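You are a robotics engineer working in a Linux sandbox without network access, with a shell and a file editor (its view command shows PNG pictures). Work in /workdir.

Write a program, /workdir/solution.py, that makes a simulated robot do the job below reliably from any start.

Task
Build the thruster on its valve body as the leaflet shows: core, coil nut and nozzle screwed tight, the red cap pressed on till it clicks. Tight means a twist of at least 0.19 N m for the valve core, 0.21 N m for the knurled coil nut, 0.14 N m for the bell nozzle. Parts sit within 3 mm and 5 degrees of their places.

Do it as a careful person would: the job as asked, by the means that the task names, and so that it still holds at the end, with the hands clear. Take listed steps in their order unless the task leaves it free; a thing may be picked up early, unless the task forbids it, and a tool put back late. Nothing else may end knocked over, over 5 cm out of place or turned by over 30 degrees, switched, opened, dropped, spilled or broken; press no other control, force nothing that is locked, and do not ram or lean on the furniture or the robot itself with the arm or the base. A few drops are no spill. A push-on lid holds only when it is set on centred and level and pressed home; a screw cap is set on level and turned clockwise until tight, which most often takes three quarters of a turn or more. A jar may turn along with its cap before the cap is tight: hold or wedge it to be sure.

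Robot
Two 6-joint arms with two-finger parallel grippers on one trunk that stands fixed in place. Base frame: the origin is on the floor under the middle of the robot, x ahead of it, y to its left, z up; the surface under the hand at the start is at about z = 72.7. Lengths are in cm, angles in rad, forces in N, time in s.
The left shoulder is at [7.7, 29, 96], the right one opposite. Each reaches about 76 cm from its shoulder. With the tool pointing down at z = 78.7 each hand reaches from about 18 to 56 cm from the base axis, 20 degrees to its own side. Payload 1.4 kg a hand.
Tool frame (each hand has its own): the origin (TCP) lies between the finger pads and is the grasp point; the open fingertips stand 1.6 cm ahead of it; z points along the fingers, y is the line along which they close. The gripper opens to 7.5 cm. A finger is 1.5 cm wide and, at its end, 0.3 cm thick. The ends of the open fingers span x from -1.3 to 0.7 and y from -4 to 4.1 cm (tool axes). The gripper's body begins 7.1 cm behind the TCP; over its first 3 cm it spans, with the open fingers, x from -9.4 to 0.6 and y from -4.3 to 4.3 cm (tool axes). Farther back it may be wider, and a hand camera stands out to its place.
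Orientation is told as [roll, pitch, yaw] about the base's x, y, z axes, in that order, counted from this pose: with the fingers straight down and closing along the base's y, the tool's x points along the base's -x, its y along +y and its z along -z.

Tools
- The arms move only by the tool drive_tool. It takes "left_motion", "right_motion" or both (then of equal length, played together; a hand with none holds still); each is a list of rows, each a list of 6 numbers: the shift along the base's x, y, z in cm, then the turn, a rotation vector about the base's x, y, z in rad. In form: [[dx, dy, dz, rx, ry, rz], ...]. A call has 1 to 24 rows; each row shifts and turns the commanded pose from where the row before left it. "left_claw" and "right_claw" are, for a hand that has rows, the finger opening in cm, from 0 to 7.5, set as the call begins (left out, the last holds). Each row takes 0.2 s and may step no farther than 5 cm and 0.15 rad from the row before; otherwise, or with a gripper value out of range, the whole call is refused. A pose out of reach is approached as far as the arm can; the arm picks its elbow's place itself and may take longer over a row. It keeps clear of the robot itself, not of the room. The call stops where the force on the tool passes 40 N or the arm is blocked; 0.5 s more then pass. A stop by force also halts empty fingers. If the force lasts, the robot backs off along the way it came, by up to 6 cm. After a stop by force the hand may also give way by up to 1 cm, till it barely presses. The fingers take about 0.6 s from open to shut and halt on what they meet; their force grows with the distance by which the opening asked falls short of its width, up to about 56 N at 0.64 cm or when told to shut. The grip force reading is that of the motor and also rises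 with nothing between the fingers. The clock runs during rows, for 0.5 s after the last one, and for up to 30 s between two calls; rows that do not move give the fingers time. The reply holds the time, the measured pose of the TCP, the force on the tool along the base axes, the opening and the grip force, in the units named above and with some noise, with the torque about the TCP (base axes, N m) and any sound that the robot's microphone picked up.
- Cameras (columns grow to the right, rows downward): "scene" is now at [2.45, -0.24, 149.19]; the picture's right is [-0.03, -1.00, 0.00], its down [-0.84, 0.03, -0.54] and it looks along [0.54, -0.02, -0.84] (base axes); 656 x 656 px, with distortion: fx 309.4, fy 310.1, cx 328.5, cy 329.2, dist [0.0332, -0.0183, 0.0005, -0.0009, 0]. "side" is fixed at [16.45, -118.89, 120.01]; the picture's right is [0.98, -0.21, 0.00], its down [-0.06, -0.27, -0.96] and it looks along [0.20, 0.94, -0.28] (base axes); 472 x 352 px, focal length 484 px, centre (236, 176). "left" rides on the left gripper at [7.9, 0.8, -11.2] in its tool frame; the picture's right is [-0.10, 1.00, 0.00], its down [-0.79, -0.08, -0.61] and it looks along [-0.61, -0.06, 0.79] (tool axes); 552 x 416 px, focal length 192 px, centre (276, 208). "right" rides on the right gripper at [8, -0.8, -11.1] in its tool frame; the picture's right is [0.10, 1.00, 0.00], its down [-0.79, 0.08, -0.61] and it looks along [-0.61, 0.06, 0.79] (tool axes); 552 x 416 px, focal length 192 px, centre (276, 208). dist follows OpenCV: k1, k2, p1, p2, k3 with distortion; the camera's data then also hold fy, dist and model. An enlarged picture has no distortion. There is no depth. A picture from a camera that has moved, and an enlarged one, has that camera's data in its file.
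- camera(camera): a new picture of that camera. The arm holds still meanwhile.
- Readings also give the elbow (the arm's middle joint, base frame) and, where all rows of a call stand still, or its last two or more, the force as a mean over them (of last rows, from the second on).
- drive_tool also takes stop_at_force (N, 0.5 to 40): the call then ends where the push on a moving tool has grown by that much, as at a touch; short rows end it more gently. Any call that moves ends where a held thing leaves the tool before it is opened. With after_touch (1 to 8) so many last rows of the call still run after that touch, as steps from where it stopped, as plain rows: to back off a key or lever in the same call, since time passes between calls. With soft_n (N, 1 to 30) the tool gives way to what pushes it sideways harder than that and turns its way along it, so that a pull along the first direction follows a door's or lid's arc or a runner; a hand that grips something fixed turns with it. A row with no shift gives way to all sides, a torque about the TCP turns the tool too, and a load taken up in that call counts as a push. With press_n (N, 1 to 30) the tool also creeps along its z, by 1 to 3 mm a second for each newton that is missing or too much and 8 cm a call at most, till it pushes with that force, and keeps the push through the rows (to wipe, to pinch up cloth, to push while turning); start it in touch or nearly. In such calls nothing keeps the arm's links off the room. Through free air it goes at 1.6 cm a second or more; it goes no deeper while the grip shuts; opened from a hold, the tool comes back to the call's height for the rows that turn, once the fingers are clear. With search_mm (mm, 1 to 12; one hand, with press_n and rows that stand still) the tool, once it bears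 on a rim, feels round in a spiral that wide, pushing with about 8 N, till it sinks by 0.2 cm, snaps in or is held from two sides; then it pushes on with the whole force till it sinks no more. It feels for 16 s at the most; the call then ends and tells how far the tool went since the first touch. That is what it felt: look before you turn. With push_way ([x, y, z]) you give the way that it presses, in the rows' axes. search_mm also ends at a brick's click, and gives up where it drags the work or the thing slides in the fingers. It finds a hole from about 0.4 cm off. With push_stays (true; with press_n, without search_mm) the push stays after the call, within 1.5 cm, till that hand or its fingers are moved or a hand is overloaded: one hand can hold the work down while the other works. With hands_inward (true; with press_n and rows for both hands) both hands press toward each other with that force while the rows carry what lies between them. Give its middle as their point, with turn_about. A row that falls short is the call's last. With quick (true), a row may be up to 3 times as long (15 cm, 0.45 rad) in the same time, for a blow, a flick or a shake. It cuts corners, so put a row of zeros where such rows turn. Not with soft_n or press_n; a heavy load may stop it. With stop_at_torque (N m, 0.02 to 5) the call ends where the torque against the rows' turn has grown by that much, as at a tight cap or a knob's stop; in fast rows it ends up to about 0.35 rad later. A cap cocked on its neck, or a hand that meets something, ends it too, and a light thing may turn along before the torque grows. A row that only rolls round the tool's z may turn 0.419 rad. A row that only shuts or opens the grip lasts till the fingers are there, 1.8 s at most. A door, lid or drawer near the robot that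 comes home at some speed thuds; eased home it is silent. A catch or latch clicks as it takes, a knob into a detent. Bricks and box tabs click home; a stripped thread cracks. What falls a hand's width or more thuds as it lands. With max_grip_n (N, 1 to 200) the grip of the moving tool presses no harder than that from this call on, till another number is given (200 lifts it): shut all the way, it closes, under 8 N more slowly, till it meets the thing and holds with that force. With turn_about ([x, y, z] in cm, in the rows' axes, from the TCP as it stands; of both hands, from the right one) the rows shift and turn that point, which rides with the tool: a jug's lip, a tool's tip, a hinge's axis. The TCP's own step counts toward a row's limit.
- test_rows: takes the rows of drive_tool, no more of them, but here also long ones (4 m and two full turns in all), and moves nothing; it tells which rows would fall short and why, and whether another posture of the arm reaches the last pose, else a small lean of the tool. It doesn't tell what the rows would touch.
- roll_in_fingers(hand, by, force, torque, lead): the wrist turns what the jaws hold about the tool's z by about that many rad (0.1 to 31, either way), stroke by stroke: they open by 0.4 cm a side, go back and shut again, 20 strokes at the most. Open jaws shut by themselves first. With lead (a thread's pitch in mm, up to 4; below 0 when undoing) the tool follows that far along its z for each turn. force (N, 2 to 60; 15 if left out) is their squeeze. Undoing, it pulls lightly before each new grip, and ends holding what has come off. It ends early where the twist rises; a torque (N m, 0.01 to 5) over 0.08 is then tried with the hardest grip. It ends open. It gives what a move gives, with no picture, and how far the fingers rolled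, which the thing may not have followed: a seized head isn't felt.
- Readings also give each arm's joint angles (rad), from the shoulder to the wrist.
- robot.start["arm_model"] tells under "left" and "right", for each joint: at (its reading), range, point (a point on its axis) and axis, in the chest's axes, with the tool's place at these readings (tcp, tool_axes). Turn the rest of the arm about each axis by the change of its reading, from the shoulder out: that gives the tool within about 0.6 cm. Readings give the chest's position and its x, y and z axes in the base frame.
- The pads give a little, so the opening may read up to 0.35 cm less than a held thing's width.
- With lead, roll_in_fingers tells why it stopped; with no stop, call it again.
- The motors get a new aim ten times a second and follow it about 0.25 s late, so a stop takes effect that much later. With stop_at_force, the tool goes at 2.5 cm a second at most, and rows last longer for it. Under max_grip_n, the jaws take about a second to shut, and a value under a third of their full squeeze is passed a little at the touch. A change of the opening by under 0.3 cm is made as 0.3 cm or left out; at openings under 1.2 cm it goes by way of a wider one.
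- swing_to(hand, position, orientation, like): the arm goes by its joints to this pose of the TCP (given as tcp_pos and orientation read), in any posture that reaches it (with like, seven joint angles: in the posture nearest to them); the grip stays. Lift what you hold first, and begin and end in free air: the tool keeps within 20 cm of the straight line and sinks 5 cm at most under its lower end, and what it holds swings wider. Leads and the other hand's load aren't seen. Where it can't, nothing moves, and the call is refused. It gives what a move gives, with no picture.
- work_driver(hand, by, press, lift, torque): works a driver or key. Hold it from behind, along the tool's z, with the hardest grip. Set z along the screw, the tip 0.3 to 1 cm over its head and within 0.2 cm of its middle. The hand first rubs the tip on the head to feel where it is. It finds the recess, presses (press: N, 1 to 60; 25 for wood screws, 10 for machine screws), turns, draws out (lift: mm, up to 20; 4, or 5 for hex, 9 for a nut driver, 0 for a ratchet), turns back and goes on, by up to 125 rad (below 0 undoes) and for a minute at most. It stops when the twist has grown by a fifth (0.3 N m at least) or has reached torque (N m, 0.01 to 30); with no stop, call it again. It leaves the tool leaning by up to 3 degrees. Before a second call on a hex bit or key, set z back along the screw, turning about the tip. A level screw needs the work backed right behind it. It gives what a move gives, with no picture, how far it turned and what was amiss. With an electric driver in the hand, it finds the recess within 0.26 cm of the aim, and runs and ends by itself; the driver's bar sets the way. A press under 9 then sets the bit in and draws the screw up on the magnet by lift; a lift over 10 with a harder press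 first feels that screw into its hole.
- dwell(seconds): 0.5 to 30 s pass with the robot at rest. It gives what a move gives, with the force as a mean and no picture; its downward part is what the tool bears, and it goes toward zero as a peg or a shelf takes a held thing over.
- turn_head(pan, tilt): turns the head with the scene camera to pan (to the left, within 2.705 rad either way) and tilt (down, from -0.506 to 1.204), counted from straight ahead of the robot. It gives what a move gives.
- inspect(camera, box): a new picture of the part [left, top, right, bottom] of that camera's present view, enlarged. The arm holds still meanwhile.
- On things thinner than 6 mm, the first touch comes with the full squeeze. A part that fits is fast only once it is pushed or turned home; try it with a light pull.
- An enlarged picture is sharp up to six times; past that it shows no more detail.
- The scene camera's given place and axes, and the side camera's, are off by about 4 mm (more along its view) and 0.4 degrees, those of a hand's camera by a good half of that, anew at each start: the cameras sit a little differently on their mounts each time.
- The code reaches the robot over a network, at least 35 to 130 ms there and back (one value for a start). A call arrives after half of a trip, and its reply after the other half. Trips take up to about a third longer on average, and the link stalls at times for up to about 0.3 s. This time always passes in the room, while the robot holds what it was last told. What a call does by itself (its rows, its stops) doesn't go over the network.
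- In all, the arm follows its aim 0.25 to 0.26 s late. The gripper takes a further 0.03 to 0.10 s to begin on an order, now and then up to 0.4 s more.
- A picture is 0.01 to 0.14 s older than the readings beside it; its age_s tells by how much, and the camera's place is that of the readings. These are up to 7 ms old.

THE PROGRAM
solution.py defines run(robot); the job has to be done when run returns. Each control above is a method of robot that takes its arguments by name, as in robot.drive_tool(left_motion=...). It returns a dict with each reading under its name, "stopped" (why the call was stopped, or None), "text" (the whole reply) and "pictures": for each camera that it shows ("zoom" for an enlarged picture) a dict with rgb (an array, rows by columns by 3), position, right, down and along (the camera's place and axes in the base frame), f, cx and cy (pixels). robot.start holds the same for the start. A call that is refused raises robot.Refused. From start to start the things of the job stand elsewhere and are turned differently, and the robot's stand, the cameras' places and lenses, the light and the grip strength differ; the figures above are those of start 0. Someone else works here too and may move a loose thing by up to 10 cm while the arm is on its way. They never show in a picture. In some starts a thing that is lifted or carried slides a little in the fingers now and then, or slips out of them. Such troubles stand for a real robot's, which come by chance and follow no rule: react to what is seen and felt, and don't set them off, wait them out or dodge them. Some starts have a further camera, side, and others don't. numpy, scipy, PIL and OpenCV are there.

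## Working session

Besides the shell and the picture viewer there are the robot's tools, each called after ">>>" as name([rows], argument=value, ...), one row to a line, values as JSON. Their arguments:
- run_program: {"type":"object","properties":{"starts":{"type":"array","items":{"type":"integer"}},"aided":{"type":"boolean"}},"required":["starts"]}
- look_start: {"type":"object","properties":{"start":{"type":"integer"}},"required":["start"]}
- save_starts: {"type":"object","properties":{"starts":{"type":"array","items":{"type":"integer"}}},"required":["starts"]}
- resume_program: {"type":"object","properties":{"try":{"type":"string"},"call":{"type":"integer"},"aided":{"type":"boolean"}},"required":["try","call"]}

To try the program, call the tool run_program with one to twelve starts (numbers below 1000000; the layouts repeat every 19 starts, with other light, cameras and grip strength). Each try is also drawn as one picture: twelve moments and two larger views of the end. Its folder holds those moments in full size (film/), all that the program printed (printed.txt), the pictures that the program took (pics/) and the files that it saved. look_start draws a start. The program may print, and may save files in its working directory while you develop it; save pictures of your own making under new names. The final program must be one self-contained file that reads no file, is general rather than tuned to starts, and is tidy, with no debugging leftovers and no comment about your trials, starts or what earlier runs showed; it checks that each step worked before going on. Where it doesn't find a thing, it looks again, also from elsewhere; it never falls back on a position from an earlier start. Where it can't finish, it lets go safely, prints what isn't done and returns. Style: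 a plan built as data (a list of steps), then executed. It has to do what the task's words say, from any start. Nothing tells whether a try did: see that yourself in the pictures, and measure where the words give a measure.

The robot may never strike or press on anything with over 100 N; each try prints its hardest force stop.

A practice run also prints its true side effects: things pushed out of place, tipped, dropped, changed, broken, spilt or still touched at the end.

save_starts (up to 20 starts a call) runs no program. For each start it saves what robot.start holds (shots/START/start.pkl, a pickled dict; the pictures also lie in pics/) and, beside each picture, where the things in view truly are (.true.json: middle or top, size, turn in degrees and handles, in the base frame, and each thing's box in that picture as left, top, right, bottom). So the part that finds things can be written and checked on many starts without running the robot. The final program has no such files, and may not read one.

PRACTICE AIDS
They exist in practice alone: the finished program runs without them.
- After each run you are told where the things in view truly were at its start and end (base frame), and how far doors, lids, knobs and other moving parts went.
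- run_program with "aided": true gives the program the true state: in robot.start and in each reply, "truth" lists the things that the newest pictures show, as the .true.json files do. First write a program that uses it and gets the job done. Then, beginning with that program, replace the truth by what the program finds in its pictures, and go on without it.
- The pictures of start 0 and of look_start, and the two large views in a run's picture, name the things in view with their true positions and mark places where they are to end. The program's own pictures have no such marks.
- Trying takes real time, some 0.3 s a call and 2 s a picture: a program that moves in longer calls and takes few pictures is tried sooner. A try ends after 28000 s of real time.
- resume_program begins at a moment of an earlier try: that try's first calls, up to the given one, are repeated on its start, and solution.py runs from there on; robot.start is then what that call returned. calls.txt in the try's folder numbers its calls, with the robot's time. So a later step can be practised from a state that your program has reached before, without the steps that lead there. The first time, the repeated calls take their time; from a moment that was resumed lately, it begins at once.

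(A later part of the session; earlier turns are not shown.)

>>> run_program(starts=[0], aided=true)

```text
start 0: the program ran to its end; ended at 5 s after 12 calls; force stops 0; side effects: none; picture: runs/002_start0/film.png
truly, at the start (base frame, cm): sintered gas filter middle [41.8, -2.9, 74.0], turned -90.0 degrees; solenoid coil middle [44.2, 27.9, 74.1], turned -119.0 degrees; coil shield middle [49.2, -34.7, 73.6], turned 83.0 degrees; valve core middle [56.0, -26.0, 74.8], turned 23.0 degrees; knurled coil nut middle [48.3, 0.0, 73.4], turned 86.0 degrees; bell nozzle middle [43.6, -15.6, 74.3], turned 139.0 degrees; nozzle dust cap middle [54.2, 26.4, 73.5], turned 47.0 degrees; leaflet middle [70.6, 7.8, 86.0], turned -85.0 degrees
truly, at the end (base frame, cm): sintered gas filter middle [41.8, -2.9, 74.0], turned -90.0 degrees; solenoid coil middle [44.2, 27.9, 74.1], turned -119.0 degrees; coil shield middle [49.2, -34.7, 73.6], turned 83.0 degrees; valve core middle [56.0, -26.0, 74.8], turned 23.0 degrees; knurled coil nut middle [48.3, 0.0, 73.4], turned 86.0 degrees; bell nozzle middle [43.6, -15.6, 74.3], turned 139.0 degrees; nozzle dust cap middle [54.2, 26.4, 73.5], turned 47.0 degrees; mirror segment middle [44.0, -67.0, 73.5], turned -96.0 degrees; mirror segment middle [44.0, -76.0, 73.5], turned -70.0 degrees; mirror segment middle [52.5, -67.0, 73.5], turned -76.0 degrees
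, -32.3, 122.4]
left joints allow a turn about the tool's z of: [1.222, -2.967]
right joints allow a turn about the tool's z of: [2.967, -1.222]
chest position: [0.0, 0.0, 96.0]
chest axes: [[1.0, 0.0, 0.0], [0.0, 1.0, 0.0], [0.0, 0.0, 1.0]]
head pan, tilt: [-0.033, 0.997]
dict_keys([])
taken
[230, 185, 370, 310] (656, 656, 3) {'position': array([  2.45,  -0.23, 149.19]), 'right': array([-0.0337, -0.9994,  0.    ]), 'down': array([-0.8394,  0.0283, -0.5428]), 'along': array([ 0.5425, -0.0183, -0.8398]), 'f': 1454.1, 'cx': 461.0, 'cy': 708.9, 'age_s': 0.023}
[230, 185, 305, 250] (656, 656, 3) {'position': array([  2.45,  -0.23, 149.19]), 'right': array([-0.0337, -0.9994,  0.    ]), 'down': array([-0.8394,  0.0283, -0.5428]), 'along': array([ 0.5425, -0.0183, -0.8399]), 'f': 2719.0, 'cx': 860.6, 'cy': 1301.9, 'age_s': 0.02}
[295, 185, 370, 250] (656, 656, 3) {'position': array([  2.45,  -0.23, 149.19]), 'right': array([-0.0337, -0.9994,  0.    ]), 'down': array([-0.8394,  0.0283, -0.5428]), 'along': array([ 0.5425, -0.0183, -0.8399]), 'f': 2709.9, 'cx': 292.7, 'cy': 1299.8, 'age_s': 0.037}
[230, 245, 305, 310] (656, 656, 3) {'position': array([  2.45,  -0.23, 149.19]), 'right': array([-0.0337, -0.9994,  0.    ]), 'down': array([-0.8394,  0.0283, -0.5428]), 'along': array([ 0.5425, -0.0183, -0.8398]), 'f': 2719.0, 'cx': 862.0, 'cy': 780.3, 'age_s': 0.02}
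[295, 245, 370, 310] (656, 656, 3) {'position': array([  2.45,  -0.23, 149.19]), 'right': array([-0.0337, -0.9994,  0.    ]), 'down': array([-0.8394,  0.0283, -0.5428]), 'along': array([ 0.5425, -0.0183, -0.8398]), 'f': 2706.9, 'cx': 293.1, 'cy': 778.7, 'age_s': 0.027}
[300, 280, 400, 380] (656, 656, 3) {'position': array([  2.45,  -0.23, 149.19]), 'right': array([-0.0337, -0.9994,  0.    ]), 'down': array([-0.8394,  0.0283, -0.5428]), 'along': array([ 0.5425, -0.0183, -0.8398]), 'f': 2032.4, 'cx': 187.1, 'cy': 322.9, 'age_s': 0.03}
[360, 280, 460, 380] (656, 656, 3) {'position': array([  2.45,  -0.23, 149.19]), 'right': array([-0.0337, -0.9994,  0.    ]), 'down': array([-0.8394,  0.0283, -0.5428]), 'along': array([ 0.5425, -0.0183, -0.8398]), 'f': 2035.9, 'cx': -206.5, 'cy': 322.9, 'age_s': 0.027}
[190, 280, 290, 380] (656, 656, 3) {'position': array([  2.45,  -0.23, 149.19]), 'right': array([-0.0337, -0.9994,  0.    ]), 'down': array([-0.8394,  0.0283, -0.5428]), 'along': array([ 0.5425, -0.0183, -0.8398]), 'f': 2037.5, 'cx': 907.4, 'cy': 322.7, 'age_s': 0.023}
6.59 times; it has an f, cx and cy of its own
```

```bash
cd /workdir; ls -R runs/002_start0; cat runs/002_start0/printed.txt | cut -c1-600; cat runs/002_start0/calls.txt
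```

```text
runs/002_start0:
calls.txt
film
film.png
pics
printed.txt
solution.py

runs/002_start0/film:
00_0s.png
01_0s.png
02_0s.png
03_3s.png
04_3s.png
05_3s.png
06_3s.png
07_3s.png
08_3s.png
09_5s.png
10_5s.png
11_5s.png

runs/002_start0/pics:
000_left.json
000_left.png
000_right.json
000_right.png
000_scene.json
000_scene.png
000_side.json
000_side.png
002_scene.json
002_scene.png
003_zoom.json
003_zoom.png
004_zoom.json
004_zoom.png
005_zoom.json
005_zoom.png
006_zoom.json
006_zoom.png
007_zoom.json
007_zoom.png
008_zoom.json
008_zoom.png
009_zoom.json
009_zoom.png
010_zoom.json
010_zoom.png
011_zoom.json
011_zoom.png
012_zoom.json
012_zoom.png
[{'name': 'sintered gas filter', 'centre': [41.8, -2.9, 74.0], 'size': [2.0, 2.0, 2.6], 'yaw': -90.0, 'tilt': 0, 'foot_top_z': [72.7, 75.3]}, {'name': 'solenoid coil', 'centre': [44.2, 27.9, 74.1], 'size': [4.0, 4.0, 2.8], 'yaw': -119.0, 'tilt': 0, 'foot_top_z': [72.7, 75.5]}, {'name': 'coil shield', 'centre': [49.2, -34.7, 73.6], 'size': [4.8, 4.8, 1.9], 'yaw': 83.0, 'tilt': 0, 'foot_top_z': [72.7, 74.6]}, {'name': 'valve core', 'centre': [56.0, -26.0, 74.8], 'size': [4.2, 4.2, 9.1], 'yaw': 23.0, 'tilt': 90, 'foot_top_z': [72.7, 76.9]}, {'name': 'knurled coil nut', 'centre': [48.3, 0.0, 73.4]
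time_s: 3.0
left_tcp_pos: [21.16, 49.31, 99.96]
left_orientation: [-0.011, 0.018, 0.014]
left_ft_force: [-0.7, -1.9, -1.5]
left_torque: [-0.02, 0.07, 0.05]
left_finger_gap: 7.49
left_grasp_force: 0.0
left_joint angles: [-0.778, 0.031, 0.0, 1.719, 1.412, 1.574, -0.763]
left_elbow: [8.0, 31.99, 122.4]
right_tcp_pos: [22.05, -50.16, 99.91]
right_orientation: [-0.008, -0.01, -0.014]
right_ft_force: [-0.1, 2.3, -1.6]
right_torque: [-0.05, 0.01, -0.04]
right_finger_gap: 7.49
right_grasp_force: 0.1
right_joint angles: [-0.782, 0.049, 0.0, 1.7, 1.381, 1.569, -0.766]
right_elbow: [8.28, -32.3, 122.4]
left joints allow a turn about the tool's z of: [1.222, -2.967]
right joints allow a turn about the tool's z of: [2.967, -1.222]
chest position: [0.0, 0.0, 96.0]
chest axes: [[1.0, 0.0, 0.0], [0.0, 1.0, 0.0], [0.0, 0.0, 1.0]]
head pan, tilt: [-0.033, 0.997]
dict_keys([])
taken
[230, 185, 370, 310] (656, 656, 3) {'position': array([  2.45,  -0.23, 149.19]), 'right': array([-0.0337, -0.9994,  0.    ]), 'down': array([-0.8394,  0.0283, -0.5428]), 'along': array([ 0.5425, -0.0183, -0.8398]), 'f': 1454.1, 'cx': 461.0, 'cy': 708.9, 'age_s': 0.023}
[230, 185, 305, 250] (656, 656, 3) {'position': array([  2.45,  -0.23, 149.19]), 'right': array([-0.0337, -0.9994,  0.    ]), 'down': array([-0.8394,  0.0283, -0.5428]), 'along': array([ 0.5425, -0.0183, -0.8399]), 'f': 2719.0, 'cx': 860.6, 'cy': 1301.9, 'age_s': 0.02}
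[295, 185, 370, 250] (656, 656, 3) {'position': array([  2.45,  -0.23, 149.19]), 'right': array([-0.0337, -0.9994,  0.    ]), 'down': array([-0.8394,  0.0283, -0.5428]), 'along': array([ 0.5425, -0.0183, -0.8399]), 'f': 2709.9, 'cx': 292.7, 'cy': 1299.8, 'age_s': 0.037}
[230, 245, 305, 310] (656, 656, 3) {'position': array([  2.45,  -0.23, 149.19]), 'right': array([-0.0337, -0.9994,  0.    ]), 'down': array([-0.8394,  0.0283, -0.5428]), 'along': array([ 0.5425, -0.0183, -0.8398]), 'f': 2719.0, 'cx': 862.0, 'cy': 780.3, 'age_s': 0.02}
[295, 245, 370, 310] (656, 656, 3) {'position': array([  2.45,  -0.23, 149.19]), 'right': array([-0.0337, -0.9994,  0.    ]), 'down': array([-0.8394,  0.0283, -0.5428]), 'along': array([ 0.5425, -0.0183, -0.8398]), 'f': 2706.9, 'cx': 293.1, 'cy': 778.7, 'age_s': 0.027}
[300, 280, 400, 380] (656, 656, 3) {'position': array([  2.45,  -0.23, 149.19]), 'right': array([-0.0337, -0.9994,  0.    ]), 'down': array([-0.8394,  0.0283, -0.5428]), 'along': array([ 0.5425, -0.0183, -0.8398]), 'f': 2032.4, 'cx': 187.1, 'cy': 322.9, 'age_s': 0.03}
[360, 280, 460, 380] (656, 656, 3) {'position': array([  2.45,  -0.23, 149.19]), 'right': array([-0.0337, -0.9994,  0.    ]), 'down': array([-0.8394,  0.0283, -0.5428]), 'along': array([ 0.5425, -0.0183, -0.8398]), 'f': 2035.9, 'cx': -206.5, 'cy': 322.9, 'age_s': 0.027}
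[190, 280, 290, 380] (656, 656, 3) {'position': array([  2.45,  -0.23, 149.19]), 'right': array([-0.0337, -0.9994,  0.    ]), 'down': array([-0.8394,  0.0283, -0.5428]), 'along': array([ 0.5425, -0.0183, -0.8398]), 'f': 2037.5, 'cx': 907.4, 'cy': 322.7, 'age_s': 0.023}
6.59 times; it has an f, cx and cy of its own
1 3.0 s drive_tool
2 3.1 s camera
3 3.3 s inspect
4 3.4 s inspect
5 3.6 s inspect
6 3.7 s inspect
7 3.9 s inspect
8 4.0 s inspect
9 4.2 s inspect
10 4.3 s inspect
11 4.4 s inspect
12 4.5 s inspect
```

View /workdir/runs/002_start0/film.png

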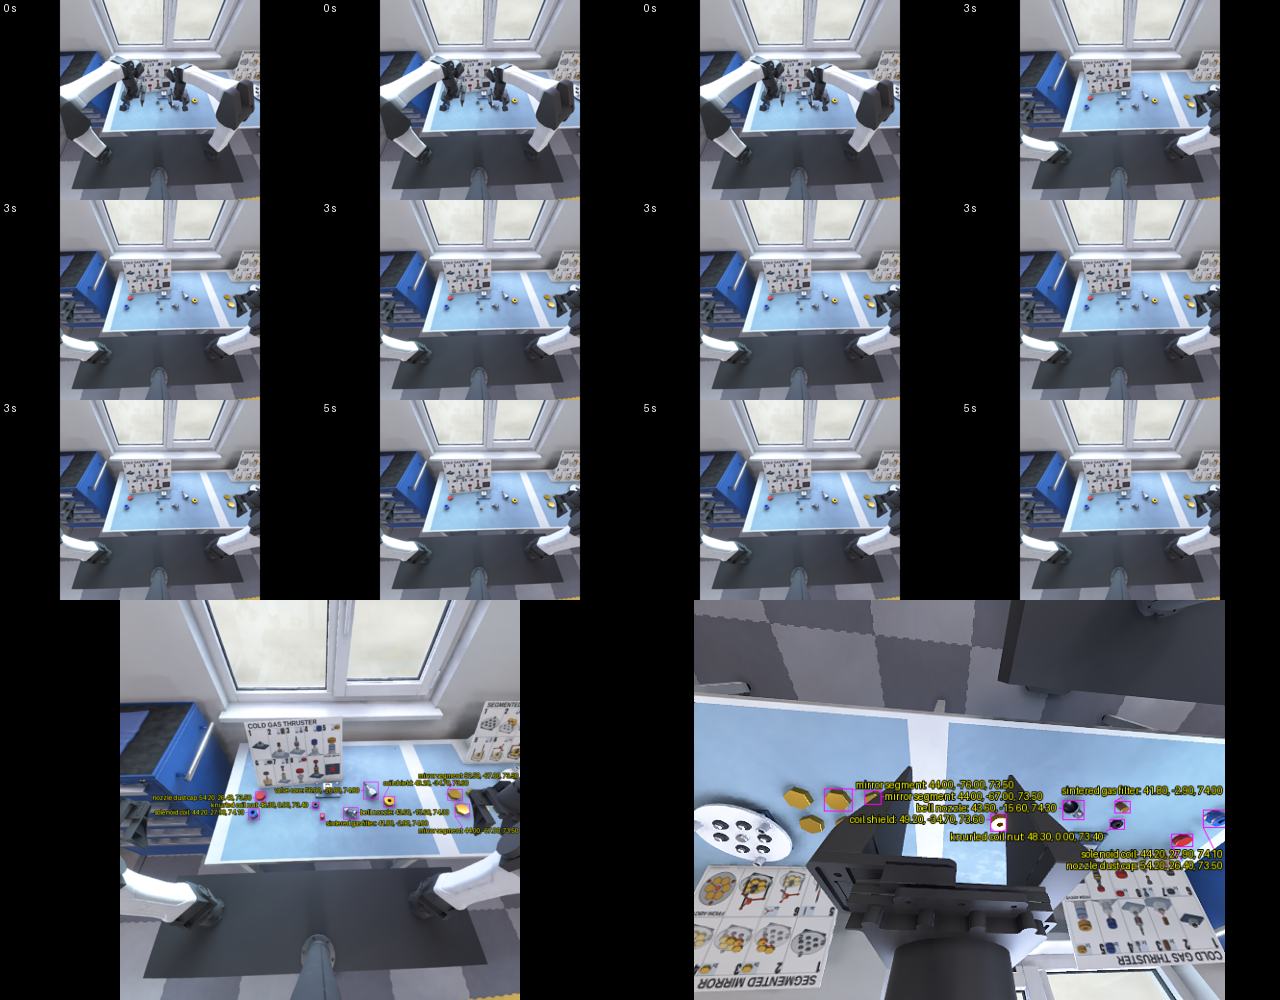

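View /workdir/runs/002_start0/pics/003_zoom.png

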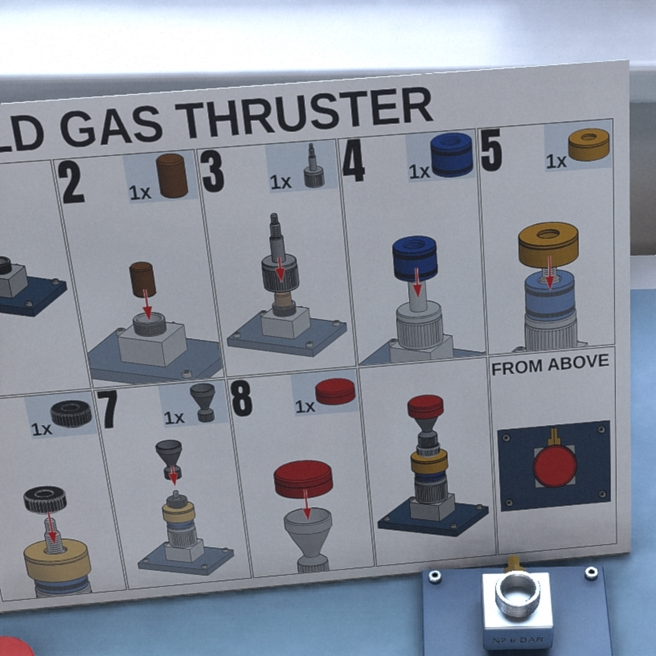

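```bash
cd /workdir; mkdir -p v; cat > mont.py <<'EOF'
import sys
from PIL import Image
def mont(files,out,cols=2,scale=1.0):
    ims=[Image.open(f).convert('RGB') if isinstance(f,str) else Image.fromarray(f) for f in files]
    if scale!=1: ims=[i.resize((int(i.width*scale),int(i.height*scale)),Image.LANCZOS) for i in ims]
    w=max(i.width for i in ims);h=max(i.height for i in ims)
    rows=(len(ims)+cols-1)//cols
    M=Image.new('RGB',(w*cols,h*rows))
    for k,i in enumerate(ims): M.paste(i,((k%cols)*w,(k//cols)*h))
    M.save(out)
if __name__=='__main__':
    mont(sys.argv[4:],sys.argv[1],int(sys.argv[2]),float(sys.argv[3]))
EOF
P=runs/002_start0/pics; python3 mont.py v/a.png 2 1 $P/004_zoom.png $P/005_zoom.png $P/006_zoom.png $P/007_zoom.png;  python3 mont.py v/b.png 2 1 $P/008_zoom.png $P/009_zoom.png $P/010_zoom.png $P/011_zoom.png
```

```text
(no output)
```

View /workdir/v/a.png

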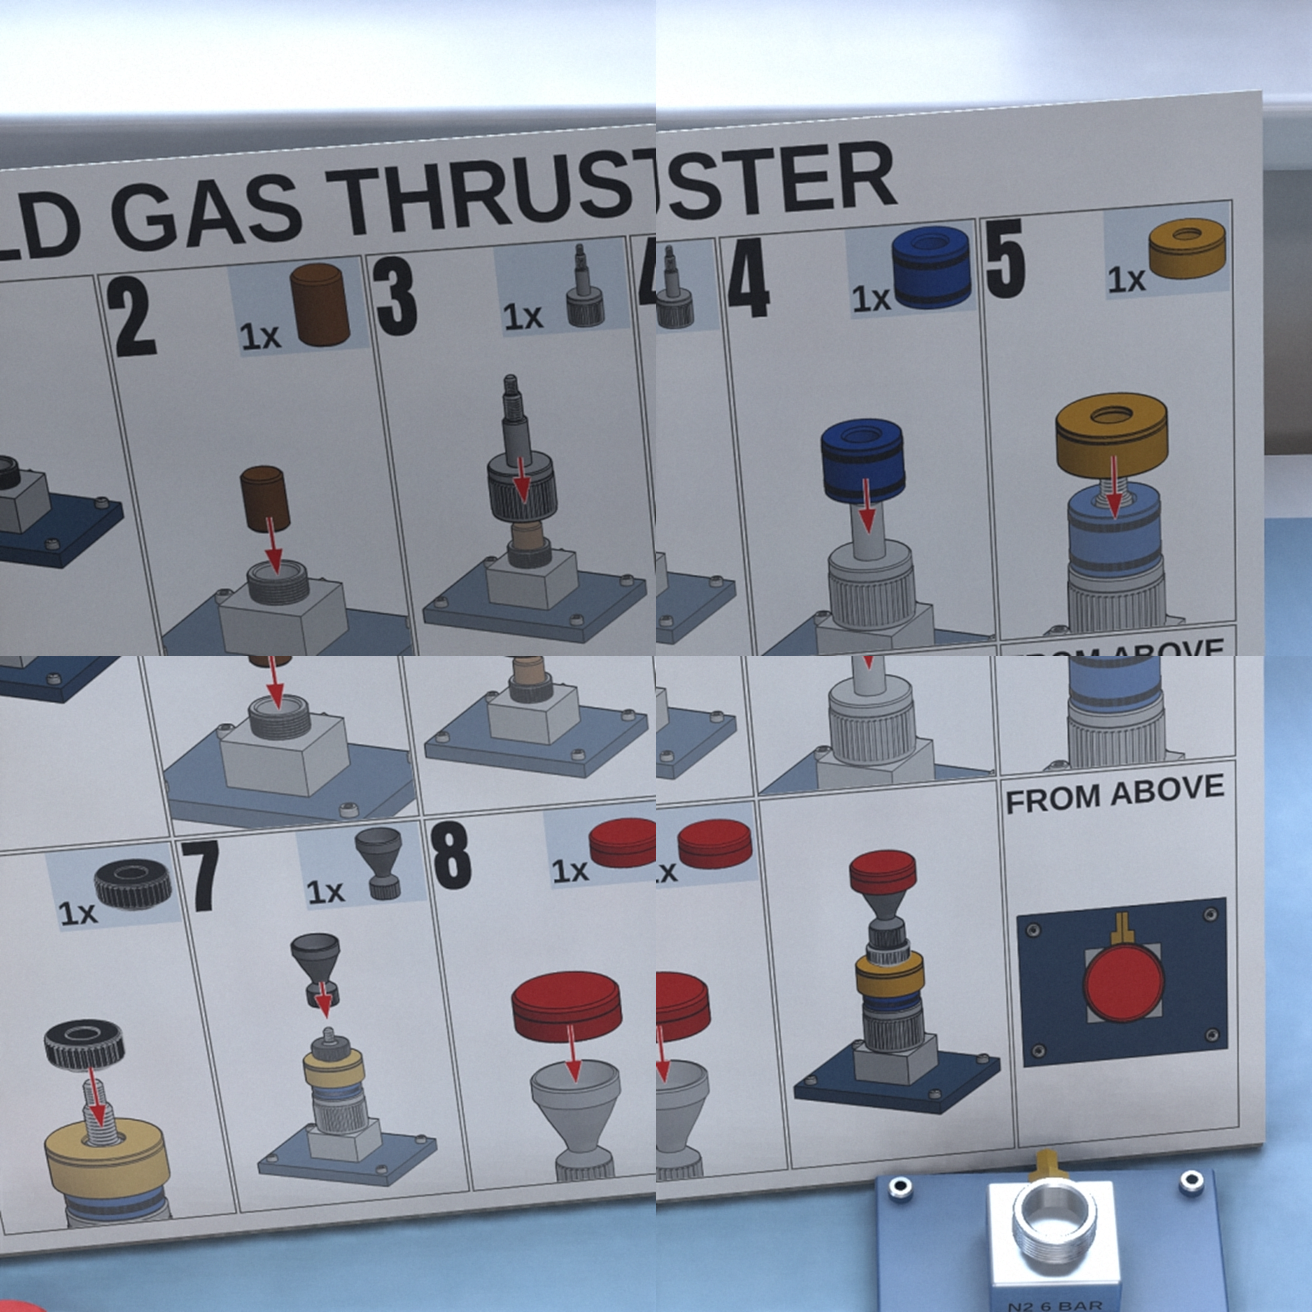

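View /workdir/v/b.png

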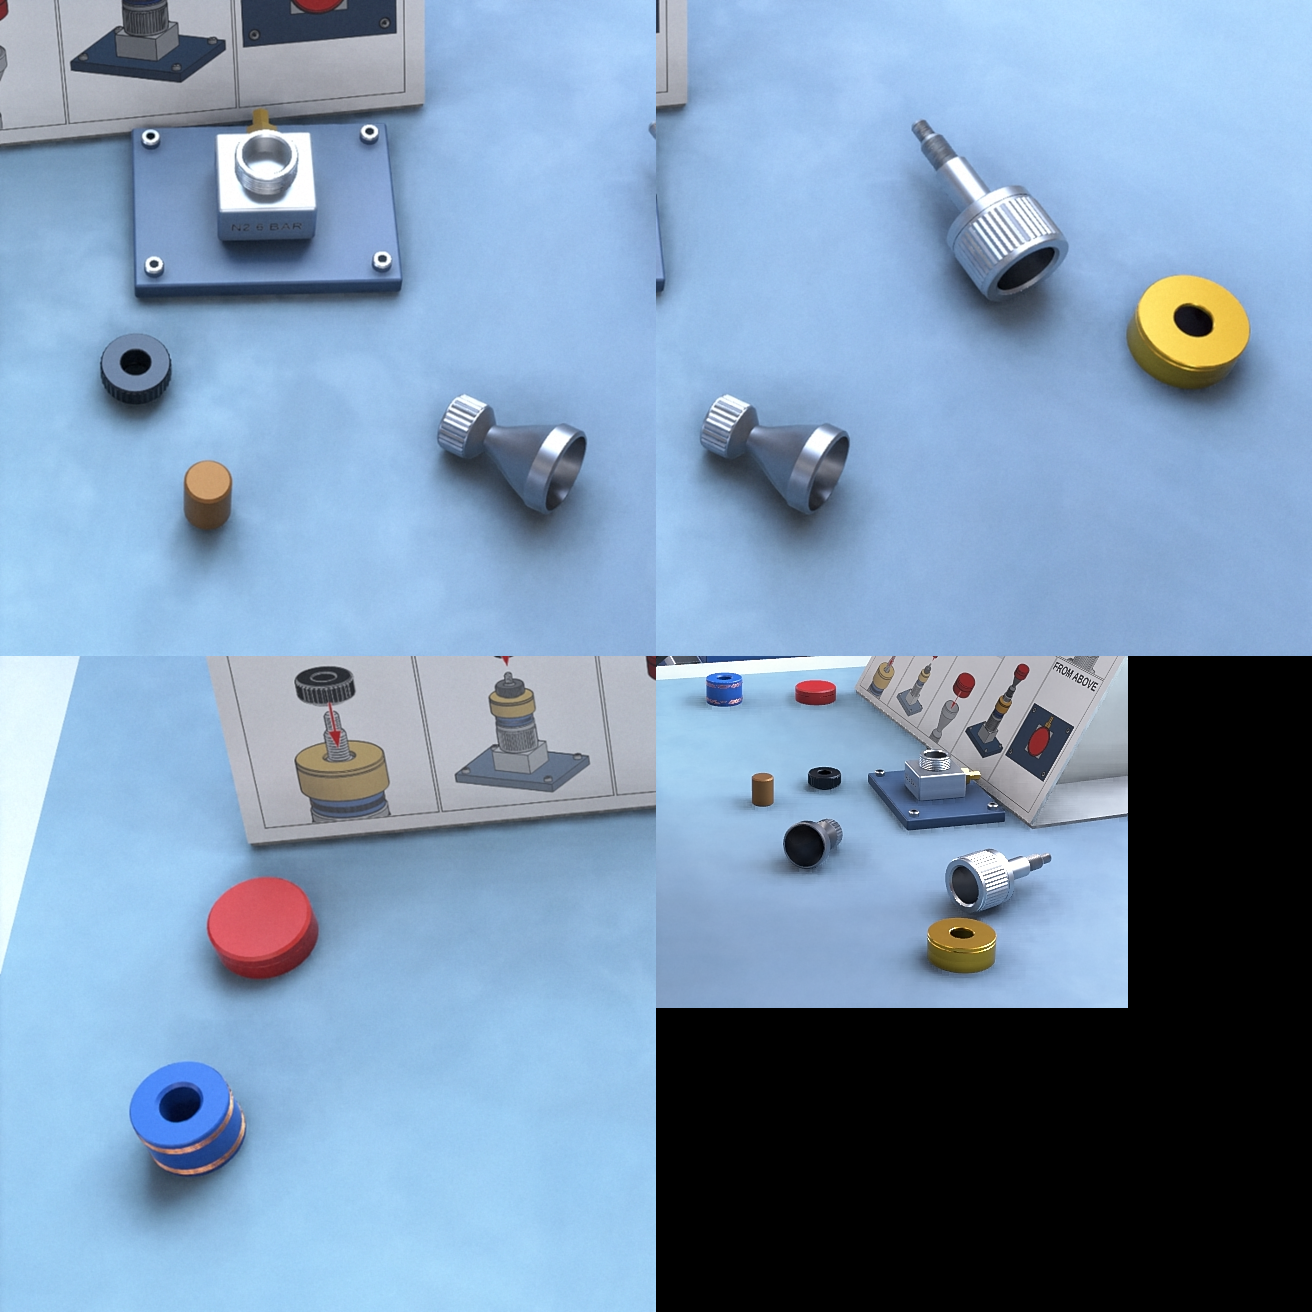

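```bash
cd /workdir; cat > solution.py <<'EOF'
import numpy as np, json, pickle
def run(robot):
    s = robot.start
    L=np.array(s['left_tcp_pos']);R=np.array(s['right_tcp_pos'])
    dl=(np.array([14,55,102])-L)/14; dr=(np.array([14,-55,102])-R)/14
    r=robot.drive_tool(left_motion=[list(dl)+[0,0,0]]*14,right_motion=[list(dr)+[0,0,0]]*14)
    r=robot.turn_head(pan=0.1,tilt=1.0)
    r=robot.camera(camera='scene')
    json.dump(r['truth'],open('truth.json','w'))
    for box in ([170,240,370,440],[330,240,530,440]):
        r=robot.inspect(camera='scene',box=box)
EOF
```

```text
(no output)
```

>>> run_program(starts=[0,1,2,3,4,5,6,7,8,9,10,11], aided=true)

```text
start 0: the program ran to its end; ended at 5 s after 5 calls; force stops 0; side effects: none; picture: runs/003_start0/film.png
truly, at the start (base frame, cm): sintered gas filter middle [41.8, -2.9, 74.0], turned -90.0 degrees; solenoid coil middle [44.2, 27.9, 74.1], turned -119.0 degrees; coil shield middle [49.2, -34.7, 73.6], turned 83.0 degrees; valve core middle [56.0, -26.0, 74.8], turned 23.0 degrees; knurled coil nut middle [48.3, 0.0, 73.4], turned 86.0 degrees; bell nozzle middle [43.6, -15.6, 74.3], turned 139.0 degrees; nozzle dust cap middle [54.2, 26.4, 73.5], turned 47.0 degrees; leaflet middle [70.6, 7.8, 86.0], turned -85.0 degrees
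truly, at the end (base frame, cm): sintered gas filter middle [41.8, -2.9, 74.0], turned -90.0 degrees; solenoid coil middle [44.2, 27.9, 74.1], turned -119.0 degrees; coil shield middle [49.2, -34.7, 73.6], turned 83.0 degrees; valve core middle [56.0, -26.0, 74.8], turned 23.0 degrees; knurled coil nut middle [48.3, 0.0, 73.4], turned 86.0 degrees; bell nozzle middle [43.6, -15.6, 74.3], turned 139.0 degrees; nozzle dust cap middle [54.2, 26.4, 73.5], turned 47.0 degrees; mirror segment middle [44.0, -67.0, 73.5], turned -96.0 degrees

start 1: the program ran to its end; ended at 5 s after 5 calls; force stops 0; side effects: none; picture: runs/003_start1/film.png
truly, at the start (base frame, cm): sintered gas filter middle [29.2, -4.6, 74.0], turned 83.0 degrees; solenoid coil middle [54.0, 12.5, 74.1], turned 57.0 degrees; coil shield middle [57.9, -22.1, 73.6], turned 166.0 degrees; valve core middle [41.1, -17.0, 74.8], turned 112.0 degrees; knurled coil nut middle [50.2, -31.3, 73.4], turned -69.0 degrees; bell nozzle middle [52.6, 31.4, 74.3], turned 123.0 degrees; nozzle dust cap middle [42.7, 11.3, 73.5], turned -147.0 degrees
truly, at the end (base frame, cm): sintered gas filter middle [29.2, -4.6, 74.0], turned 83.0 degrees; solenoid coil middle [54.0, 12.5, 74.1], turned 57.0 degrees; coil shield middle [57.9, -22.1, 73.6], turned 166.0 degrees; valve core middle [41.1, -17.0, 74.8], turned 112.0 degrees; knurled coil nut middle [50.2, -31.3, 73.4], turned -69.0 degrees; bell nozzle middle [52.6, 31.4, 74.3], turned 123.0 degrees; nozzle dust cap middle [42.7, 11.3, 73.5], turned -147.0 degrees; mirror segment middle [39.0, -67.0, 73.5], turned -96.0 degrees; mirror segment middle [39.0, -76.0, 73.5], turned -70.0 degrees

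start 2: the program ran to its end; ended at 5 s after 5 calls; force stops 0; side effects: none; picture: runs/003_start2/film.png
truly, at the start (base frame, cm): sintered gas filter middle [41.2, -9.3, 74.0], turned 153.0 degrees; solenoid coil middle [36.7, 30.4, 74.1], turned 166.0 degrees; coil shield middle [34.0, -15.0, 73.6], turned 53.0 degrees; valve core middle [25.6, -29.0, 74.8], turned -158.0 degrees; knurled coil nut middle [28.5, 3.5, 73.4], turned 171.0 degrees; bell nozzle middle [30.3, 9.7, 74.3], turned 51.0 degrees; nozzle dust cap middle [52.9, 33.5, 73.5], turned 151.0 degrees
truly, at the end (base frame, cm): sintered gas filter middle [41.2, -9.3, 74.0], turned 153.0 degrees; solenoid coil middle [36.7, 30.4, 74.1], turned 166.0 degrees; coil shield middle [34.0, -15.0, 73.6], turned 53.0 degrees; valve core middle [25.6, -29.0, 74.8], turned -158.0 degrees; knurled coil nut middle [28.5, 3.5, 73.4], turned 171.0 degrees; bell nozzle middle [30.3, 9.7, 74.3], turned 51.0 degrees; nozzle dust cap middle [52.9, 33.5, 73.5], turned 151.0 degrees; mirror segment middle [34.0, -57.0, 73.5], turned -96.0 degrees; mirror segment middle [34.0, -66.0, 73.5], turned -70.0 degrees; mirror segment middle [42.5, -57.0, 73.5], turned -76.0 degrees; mirror segment middle [42.5, -66.0, 73.5], turned -87.0 degrees

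start 3: the program ran to its end; ended at 5 s after 5 calls; force stops 0; side effects: none; picture: runs/003_start3/film.png
truly, at the start (base frame, cm): sintered gas filter middle [56.0, 38.9, 74.0], turned 116.0 degrees; solenoid coil middle [42.7, 29.6, 74.1], turned -87.0 degrees; coil shield middle [52.2, -15.5, 73.6], turned -148.0 degrees; valve core middle [31.9, -25.5, 74.8], turned -91.0 degrees; knurled coil nut middle [47.0, 3.4, 73.4], turned 123.0 degrees; bell nozzle middle [51.5, -4.7, 74.3], turned 95.0 degrees; nozzle dust cap middle [52.8, 26.0, 73.5], turned 124.0 degrees; mirror segment middle [44.0, -52.0, 73.5], turned -96.0 degrees; mirror segment middle [44.0, -61.0, 73.5], turned -70.0 degrees; mirror segment middle [52.5, -52.0, 73.5], turned -76.0 degrees; mirror segment middle [52.5, -61.0, 73.5], turned -87.0 degrees
truly, at the end (base frame, cm): sintered gas filter middle [56.0, 38.9, 74.0], turned 116.0 degrees; solenoid coil middle [42.7, 29.6, 74.1], turned -87.0 degrees; coil shield middle [52.2, -15.5, 73.6], turned -148.0 degrees; valve core middle [31.9, -25.5, 74.8], turned -91.0 degrees; knurled coil nut middle [47.0, 3.4, 73.4], turned 123.0 degrees; bell nozzle middle [51.5, -4.7, 74.3], turned 95.0 degrees; nozzle dust cap middle [52.8, 26.0, 73.5], turned 124.0 degrees; mirror segment middle [44.0, -52.0, 73.5], turned -96.0 degrees; mirror segment middle [44.0, -61.0, 73.5], turned -70.0 degrees

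start 4: the program ran to its end; ended at 5 s after 5 calls; force stops 0; side effects: none; picture: runs/003_start4/film.png
truly, at the start (base frame, cm): sintered gas filter middle [46.9, 14.4, 74.0], turned -141.0 degrees; solenoid coil middle [53.8, 21.5, 74.1], turned -162.0 degrees; coil shield middle [44.7, -19.9, 73.6], turned 133.0 degrees; valve core middle [39.8, 3.1, 74.8], turned 69.0 degrees; knurled coil nut middle [58.0, -28.3, 73.4], turned -170.0 degrees; bell nozzle middle [52.4, 46.6, 74.3], turned -141.0 degrees; nozzle dust cap middle [54.1, 31.4, 73.5], turned 48.0 degrees
truly, at the end (base frame, cm): sintered gas filter middle [46.9, 14.4, 74.0], turned -141.0 degrees; solenoid coil middle [53.8, 21.5, 74.1], turned -162.0 degrees; coil shield middle [44.7, -19.9, 73.6], turned 133.0 degrees; valve core middle [39.8, 3.1, 74.8], turned 69.0 degrees; knurled coil nut middle [58.0, -28.3, 73.4], turned -170.0 degrees; bell nozzle middle [52.4, 46.6, 74.3], turned -141.0 degrees; nozzle dust cap middle [54.1, 31.4, 73.5], turned 48.0 degrees; mirror segment middle [44.0, -52.0, 73.5], turned -96.0 degrees; mirror segment middle [44.0, -61.0, 73.5], turned -70.0 degrees

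start 5: the program ran to its end; ended at 5 s after 5 calls; force stops 0; side effects: none; picture: runs/003_start5/film.png
truly, at the start (base frame, cm): sintered gas filter middle [25.1, 12.6, 74.0], turned -83.0 degrees; solenoid coil middle [54.4, 24.8, 74.1], turned 119.0 degrees; coil shield middle [54.2, -30.0, 73.6], turned 93.0 degrees; valve core middle [40.9, -18.4, 74.8], turned 116.0 degrees; knurled coil nut middle [30.2, 0.1, 73.4], turned -103.0 degrees; bell nozzle middle [48.3, -7.2, 74.3], turned 123.0 degrees; nozzle dust cap middle [42.9, 45.5, 73.5], turned 14.0 degrees; mirror segment middle [39.0, -57.0, 73.5], turned -96.0 degrees; mirror segment middle [47.5, -57.0, 73.5], turned -76.0 degrees; mirror segment middle [39.0, -66.0, 73.5], turned -70.0 degrees; mirror segment middle [47.5, -66.0, 73.5], turned -87.0 degrees; leaflet middle [71.5, 12.9, 86.0], turned -89.0 degrees
truly, at the end (base frame, cm): sintered gas filter middle [25.1, 12.6, 74.0], turned -83.0 degrees; solenoid coil middle [54.4, 24.8, 74.1], turned 119.0 degrees; coil shield middle [54.2, -30.0, 73.6], turned 93.0 degrees; valve core middle [40.9, -18.4, 74.8], turned 116.0 degrees; knurled coil nut middle [30.2, 0.1, 73.4], turned -103.0 degrees; bell nozzle middle [48.3, -7.2, 74.3], turned 123.0 degrees; nozzle dust cap middle [42.9, 45.5, 73.5], turned 14.0 degrees; mirror segment middle [39.0, -57.0, 73.5], turned -96.0 degrees; mirror segment middle [39.0, -66.0, 73.5], turned -70.0 degrees; mirror segment middle [47.5, -57.0, 73.5], turned -76.0 degrees; mirror segment middle [47.5, -66.0, 73.5], turned -87.0 degrees

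start 6: the program ran to its end; ended at 5 s after 5 calls; force stops 0; side effects: none; picture: runs/003_start6/film.png
truly, at the start (base frame, cm): sintered gas filter middle [31.6, 24.3, 74.0], turned -96.0 degrees; solenoid coil middle [47.3, 5.9, 74.1], turned 91.0 degrees; coil shield middle [31.5, -14.1, 73.6], turned 53.0 degrees; valve core middle [23.4, -24.6, 74.8], turned 164.0 degrees; knurled coil nut middle [43.0, -15.5, 73.4], turned -129.0 degrees; bell nozzle middle [24.4, 10.8, 74.3], turned 178.0 degrees; nozzle dust cap middle [42.2, 23.0, 73.5], turned 97.0 degrees
truly, at the end (base frame, cm): sintered gas filter middle [31.6, 24.3, 74.0], turned -96.0 degrees; solenoid coil middle [47.3, 5.9, 74.1], turned 91.0 degrees; coil shield middle [31.5, -14.1, 73.6], turned 53.0 degrees; valve core middle [23.4, -24.6, 74.8], turned 164.0 degrees; knurled coil nut middle [43.0, -15.5, 73.4], turned -129.0 degrees; bell nozzle middle [24.4, 10.8, 74.3], turned 178.0 degrees; nozzle dust cap middle [42.2, 23.0, 73.5], turned 97.0 degrees; mirror segment middle [34.0, -67.0, 73.5], turned -96.0 degrees; mirror segment middle [34.0, -76.0, 73.5], turned -70.0 degrees; mirror segment middle [42.5, -67.0, 73.5], turned -76.0 degrees

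start 7: the program ran to its end; ended at 5 s after 5 calls; force stops 0; side effects: none; picture: runs/003_start7/film.png
truly, at the start (base frame, cm): sintered gas filter middle [39.5, 24.7, 74.0], turned -126.0 degrees; solenoid coil middle [29.1, 38.8, 74.1], turned 141.0 degrees; coil shield middle [40.3, -6.0, 73.6], turned -38.0 degrees; valve core middle [34.1, 12.1, 74.8], turned -31.0 degrees; knurled coil nut middle [61.9, -13.1, 73.4], turned 171.0 degrees; bell nozzle middle [47.4, -5.5, 74.3], turned 156.0 degrees; nozzle dust cap middle [46.9, 16.5, 73.5], turned -30.0 degrees; leaflet middle [69.2, 20.2, 86.0], turned -92.0 degrees
truly, at the end (base frame, cm): sintered gas filter middle [39.5, 24.7, 74.0], turned -126.0 degrees; solenoid coil middle [29.1, 38.8, 74.1], turned 141.0 degrees; coil shield middle [40.3, -6.0, 73.6], turned -38.0 degrees; valve core middle [34.1, 12.1, 74.8], turned -31.0 degrees; knurled coil nut middle [61.9, -13.1, 73.4], turned 171.0 degrees; bell nozzle middle [47.4, -5.5, 74.3], turned 156.0 degrees; nozzle dust cap middle [46.9, 16.5, 73.5], turned -30.0 degrees; mirror segment middle [39.0, -57.0, 73.5], turned -96.0 degrees; mirror segment middle [39.0, -66.0, 73.5], turned -70.0 degrees; mirror segment middle [47.5, -57.0, 73.5], turned -76.0 degrees

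start 8: the program ran to its end; ended at 5 s after 5 calls; force stops 0; side effects: none; picture: runs/003_start8/film.png
truly, at the start (base frame, cm): sintered gas filter middle [43.5, 21.0, 74.0], turned -60.0 degrees; solenoid coil middle [42.4, 51.5, 74.1], turned -19.0 degrees; coil shield middle [45.4, -13.8, 73.6], turned 121.0 degrees; valve core middle [49.1, -0.2, 74.8], turned 77.0 degrees; knurled coil nut middle [38.2, -30.6, 73.4], turned -72.0 degrees; bell nozzle middle [41.7, 29.8, 74.3], turned 43.0 degrees; nozzle dust cap middle [41.1, 11.9, 73.5], turned -99.0 degrees; mirror segment middle [39.0, -52.0, 73.5], turned -96.0 degrees; mirror segment middle [47.5, -52.0, 73.5], turned -76.0 degrees; leaflet middle [67.4, 33.7, 86.0], turned -76.0 degrees
truly, at the end (base frame, cm): sintered gas filter middle [43.5, 21.0, 74.0], turned -60.0 degrees; solenoid coil middle [42.4, 51.5, 74.1], turned -19.0 degrees; coil shield middle [45.4, -13.8, 73.6], turned 121.0 degrees; valve core middle [49.1, -0.2, 74.8], turned 77.0 degrees; knurled coil nut middle [38.2, -30.6, 73.4], turned -72.0 degrees; bell nozzle middle [41.7, 29.8, 74.3], turned 43.0 degrees; nozzle dust cap middle [41.1, 11.9, 73.5], turned -99.0 degrees; mirror segment middle [39.0, -52.0, 73.5], turned -96.0 degrees; mirror segment middle [39.0, -61.0, 73.5], turned -70.0 degrees; mirror segment middle [47.5, -52.0, 73.5], turned -76.0 degrees; mirror segment middle [47.5, -61.0, 73.5], turned -87.0 degrees

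start 9: the program ran to its end; ended at 5 s after 5 calls; force stops 0; side effects: none; picture: runs/003_start9/film.png
truly, at the start (base frame, cm): sintered gas filter middle [61.9, 28.5, 74.0], turned -3.0 degrees; solenoid coil middle [30.8, 42.5, 74.1], turned 67.0 degrees; coil shield middle [46.1, 0.1, 73.6], turned -116.0 degrees; valve core middle [58.6, -15.6, 74.8], turned 161.0 degrees; knurled coil nut middle [46.2, -16.2, 73.4], turned -105.0 degrees; bell nozzle middle [34.7, 33.0, 74.3], turned 78.0 degrees; nozzle dust cap middle [52.3, 22.7, 73.5], turned -173.0 degrees
truly, at the end (base frame, cm): sintered gas filter middle [61.9, 28.5, 74.0], turned -3.0 degrees; solenoid coil middle [30.8, 42.5, 74.1], turned 67.0 degrees; coil shield middle [46.1, 0.1, 73.6], turned -116.0 degrees; valve core middle [58.6, -15.6, 74.8], turned 161.0 degrees; knurled coil nut middle [46.2, -16.2, 73.4], turned -105.0 degrees; bell nozzle middle [34.7, 33.0, 74.3], turned 78.0 degrees; nozzle dust cap middle [52.3, 22.7, 73.5], turned -173.0 degrees; mirror segment middle [44.0, -52.0, 73.5], turned -96.0 degrees; mirror segment middle [44.0, -61.0, 73.5], turned -70.0 degrees

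start 10: the program ran to its end; ended at 5 s after 5 calls; force stops 0; side effects: none; picture: runs/003_start10/film.png
truly, at the start (base frame, cm): sintered gas filter middle [38.0, 3.9, 74.0], turned 154.0 degrees; solenoid coil middle [36.8, 36.2, 74.1], turned -178.0 degrees; coil shield middle [25.9, -3.9, 73.6], turned 89.0 degrees; valve core middle [42.4, 14.5, 74.8], turned -156.0 degrees; knurled coil nut middle [53.7, -1.8, 73.4], turned 13.0 degrees; bell nozzle middle [51.5, 25.1, 74.3], turned 48.0 degrees; nozzle dust cap middle [44.2, 33.3, 73.5], turned 92.0 degrees
truly, at the end (base frame, cm): sintered gas filter middle [38.0, 3.9, 74.0], turned 154.0 degrees; solenoid coil middle [36.8, 36.2, 74.1], turned -178.0 degrees; coil shield middle [25.9, -3.9, 73.6], turned 89.0 degrees; valve core middle [42.4, 14.5, 74.8], turned -156.0 degrees; knurled coil nut middle [53.7, -1.8, 73.4], turned 13.0 degrees; bell nozzle middle [51.5, 25.1, 74.3], turned 48.0 degrees; nozzle dust cap middle [44.2, 33.3, 73.5], turned 92.0 degrees; mirror segment middle [39.0, -52.0, 73.5], turned -96.0 degrees; mirror segment middle [39.0, -61.0, 73.5], turned -70.0 degrees; mirror segment middle [47.5, -52.0, 73.5], turned -76.0 degrees; mirror segment middle [47.5, -61.0, 73.5], turned -87.0 degrees

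start 11: the program ran to its end; ended at 5 s after 5 calls; force stops 0; side effects: none; picture: runs/003_start11/film.png
truly, at the start (base frame, cm): sintered gas filter middle [54.0, -8.1, 74.0], turned 78.0 degrees; solenoid coil middle [39.7, 18.9, 74.1], turned -36.0 degrees; coil shield middle [50.0, -35.2, 73.6], turned -91.0 degrees; valve core middle [43.1, -15.1, 74.8], turned 177.0 degrees; knurled coil nut middle [43.2, 9.1, 73.4], turned -16.0 degrees; bell nozzle middle [41.6, 40.7, 74.3], turned 78.0 degrees; nozzle dust cap middle [50.8, 19.6, 73.5], turned -4.0 degrees; leaflet middle [71.5, 12.8, 86.0], turned -95.0 degrees; mirror segment middle [39.0, -57.0, 73.5], turned -96.0 degrees
truly, at the end (base frame, cm): sintered gas filter middle [54.0, -8.1, 74.0], turned 78.0 degrees; solenoid coil middle [39.7, 18.9, 74.1], turned -36.0 degrees; coil shield middle [50.0, -35.2, 73.6], turned -91.0 degrees; valve core middle [43.1, -15.1, 74.8], turned 177.0 degrees; knurled coil nut middle [43.2, 9.1, 73.4], turned -16.0 degrees; bell nozzle middle [41.6, 40.7, 74.3], turned 78.0 degrees; nozzle dust cap middle [50.8, 19.6, 73.5], turned -4.0 degrees; mirror segment middle [39.0, -57.0, 73.5], turned -96.0 degrees; mirror segment middle [39.0, -66.0, 73.5], turned -70.0 degrees; mirror segment middle [47.5, -57.0, 73.5], turned -76.0 degrees
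```

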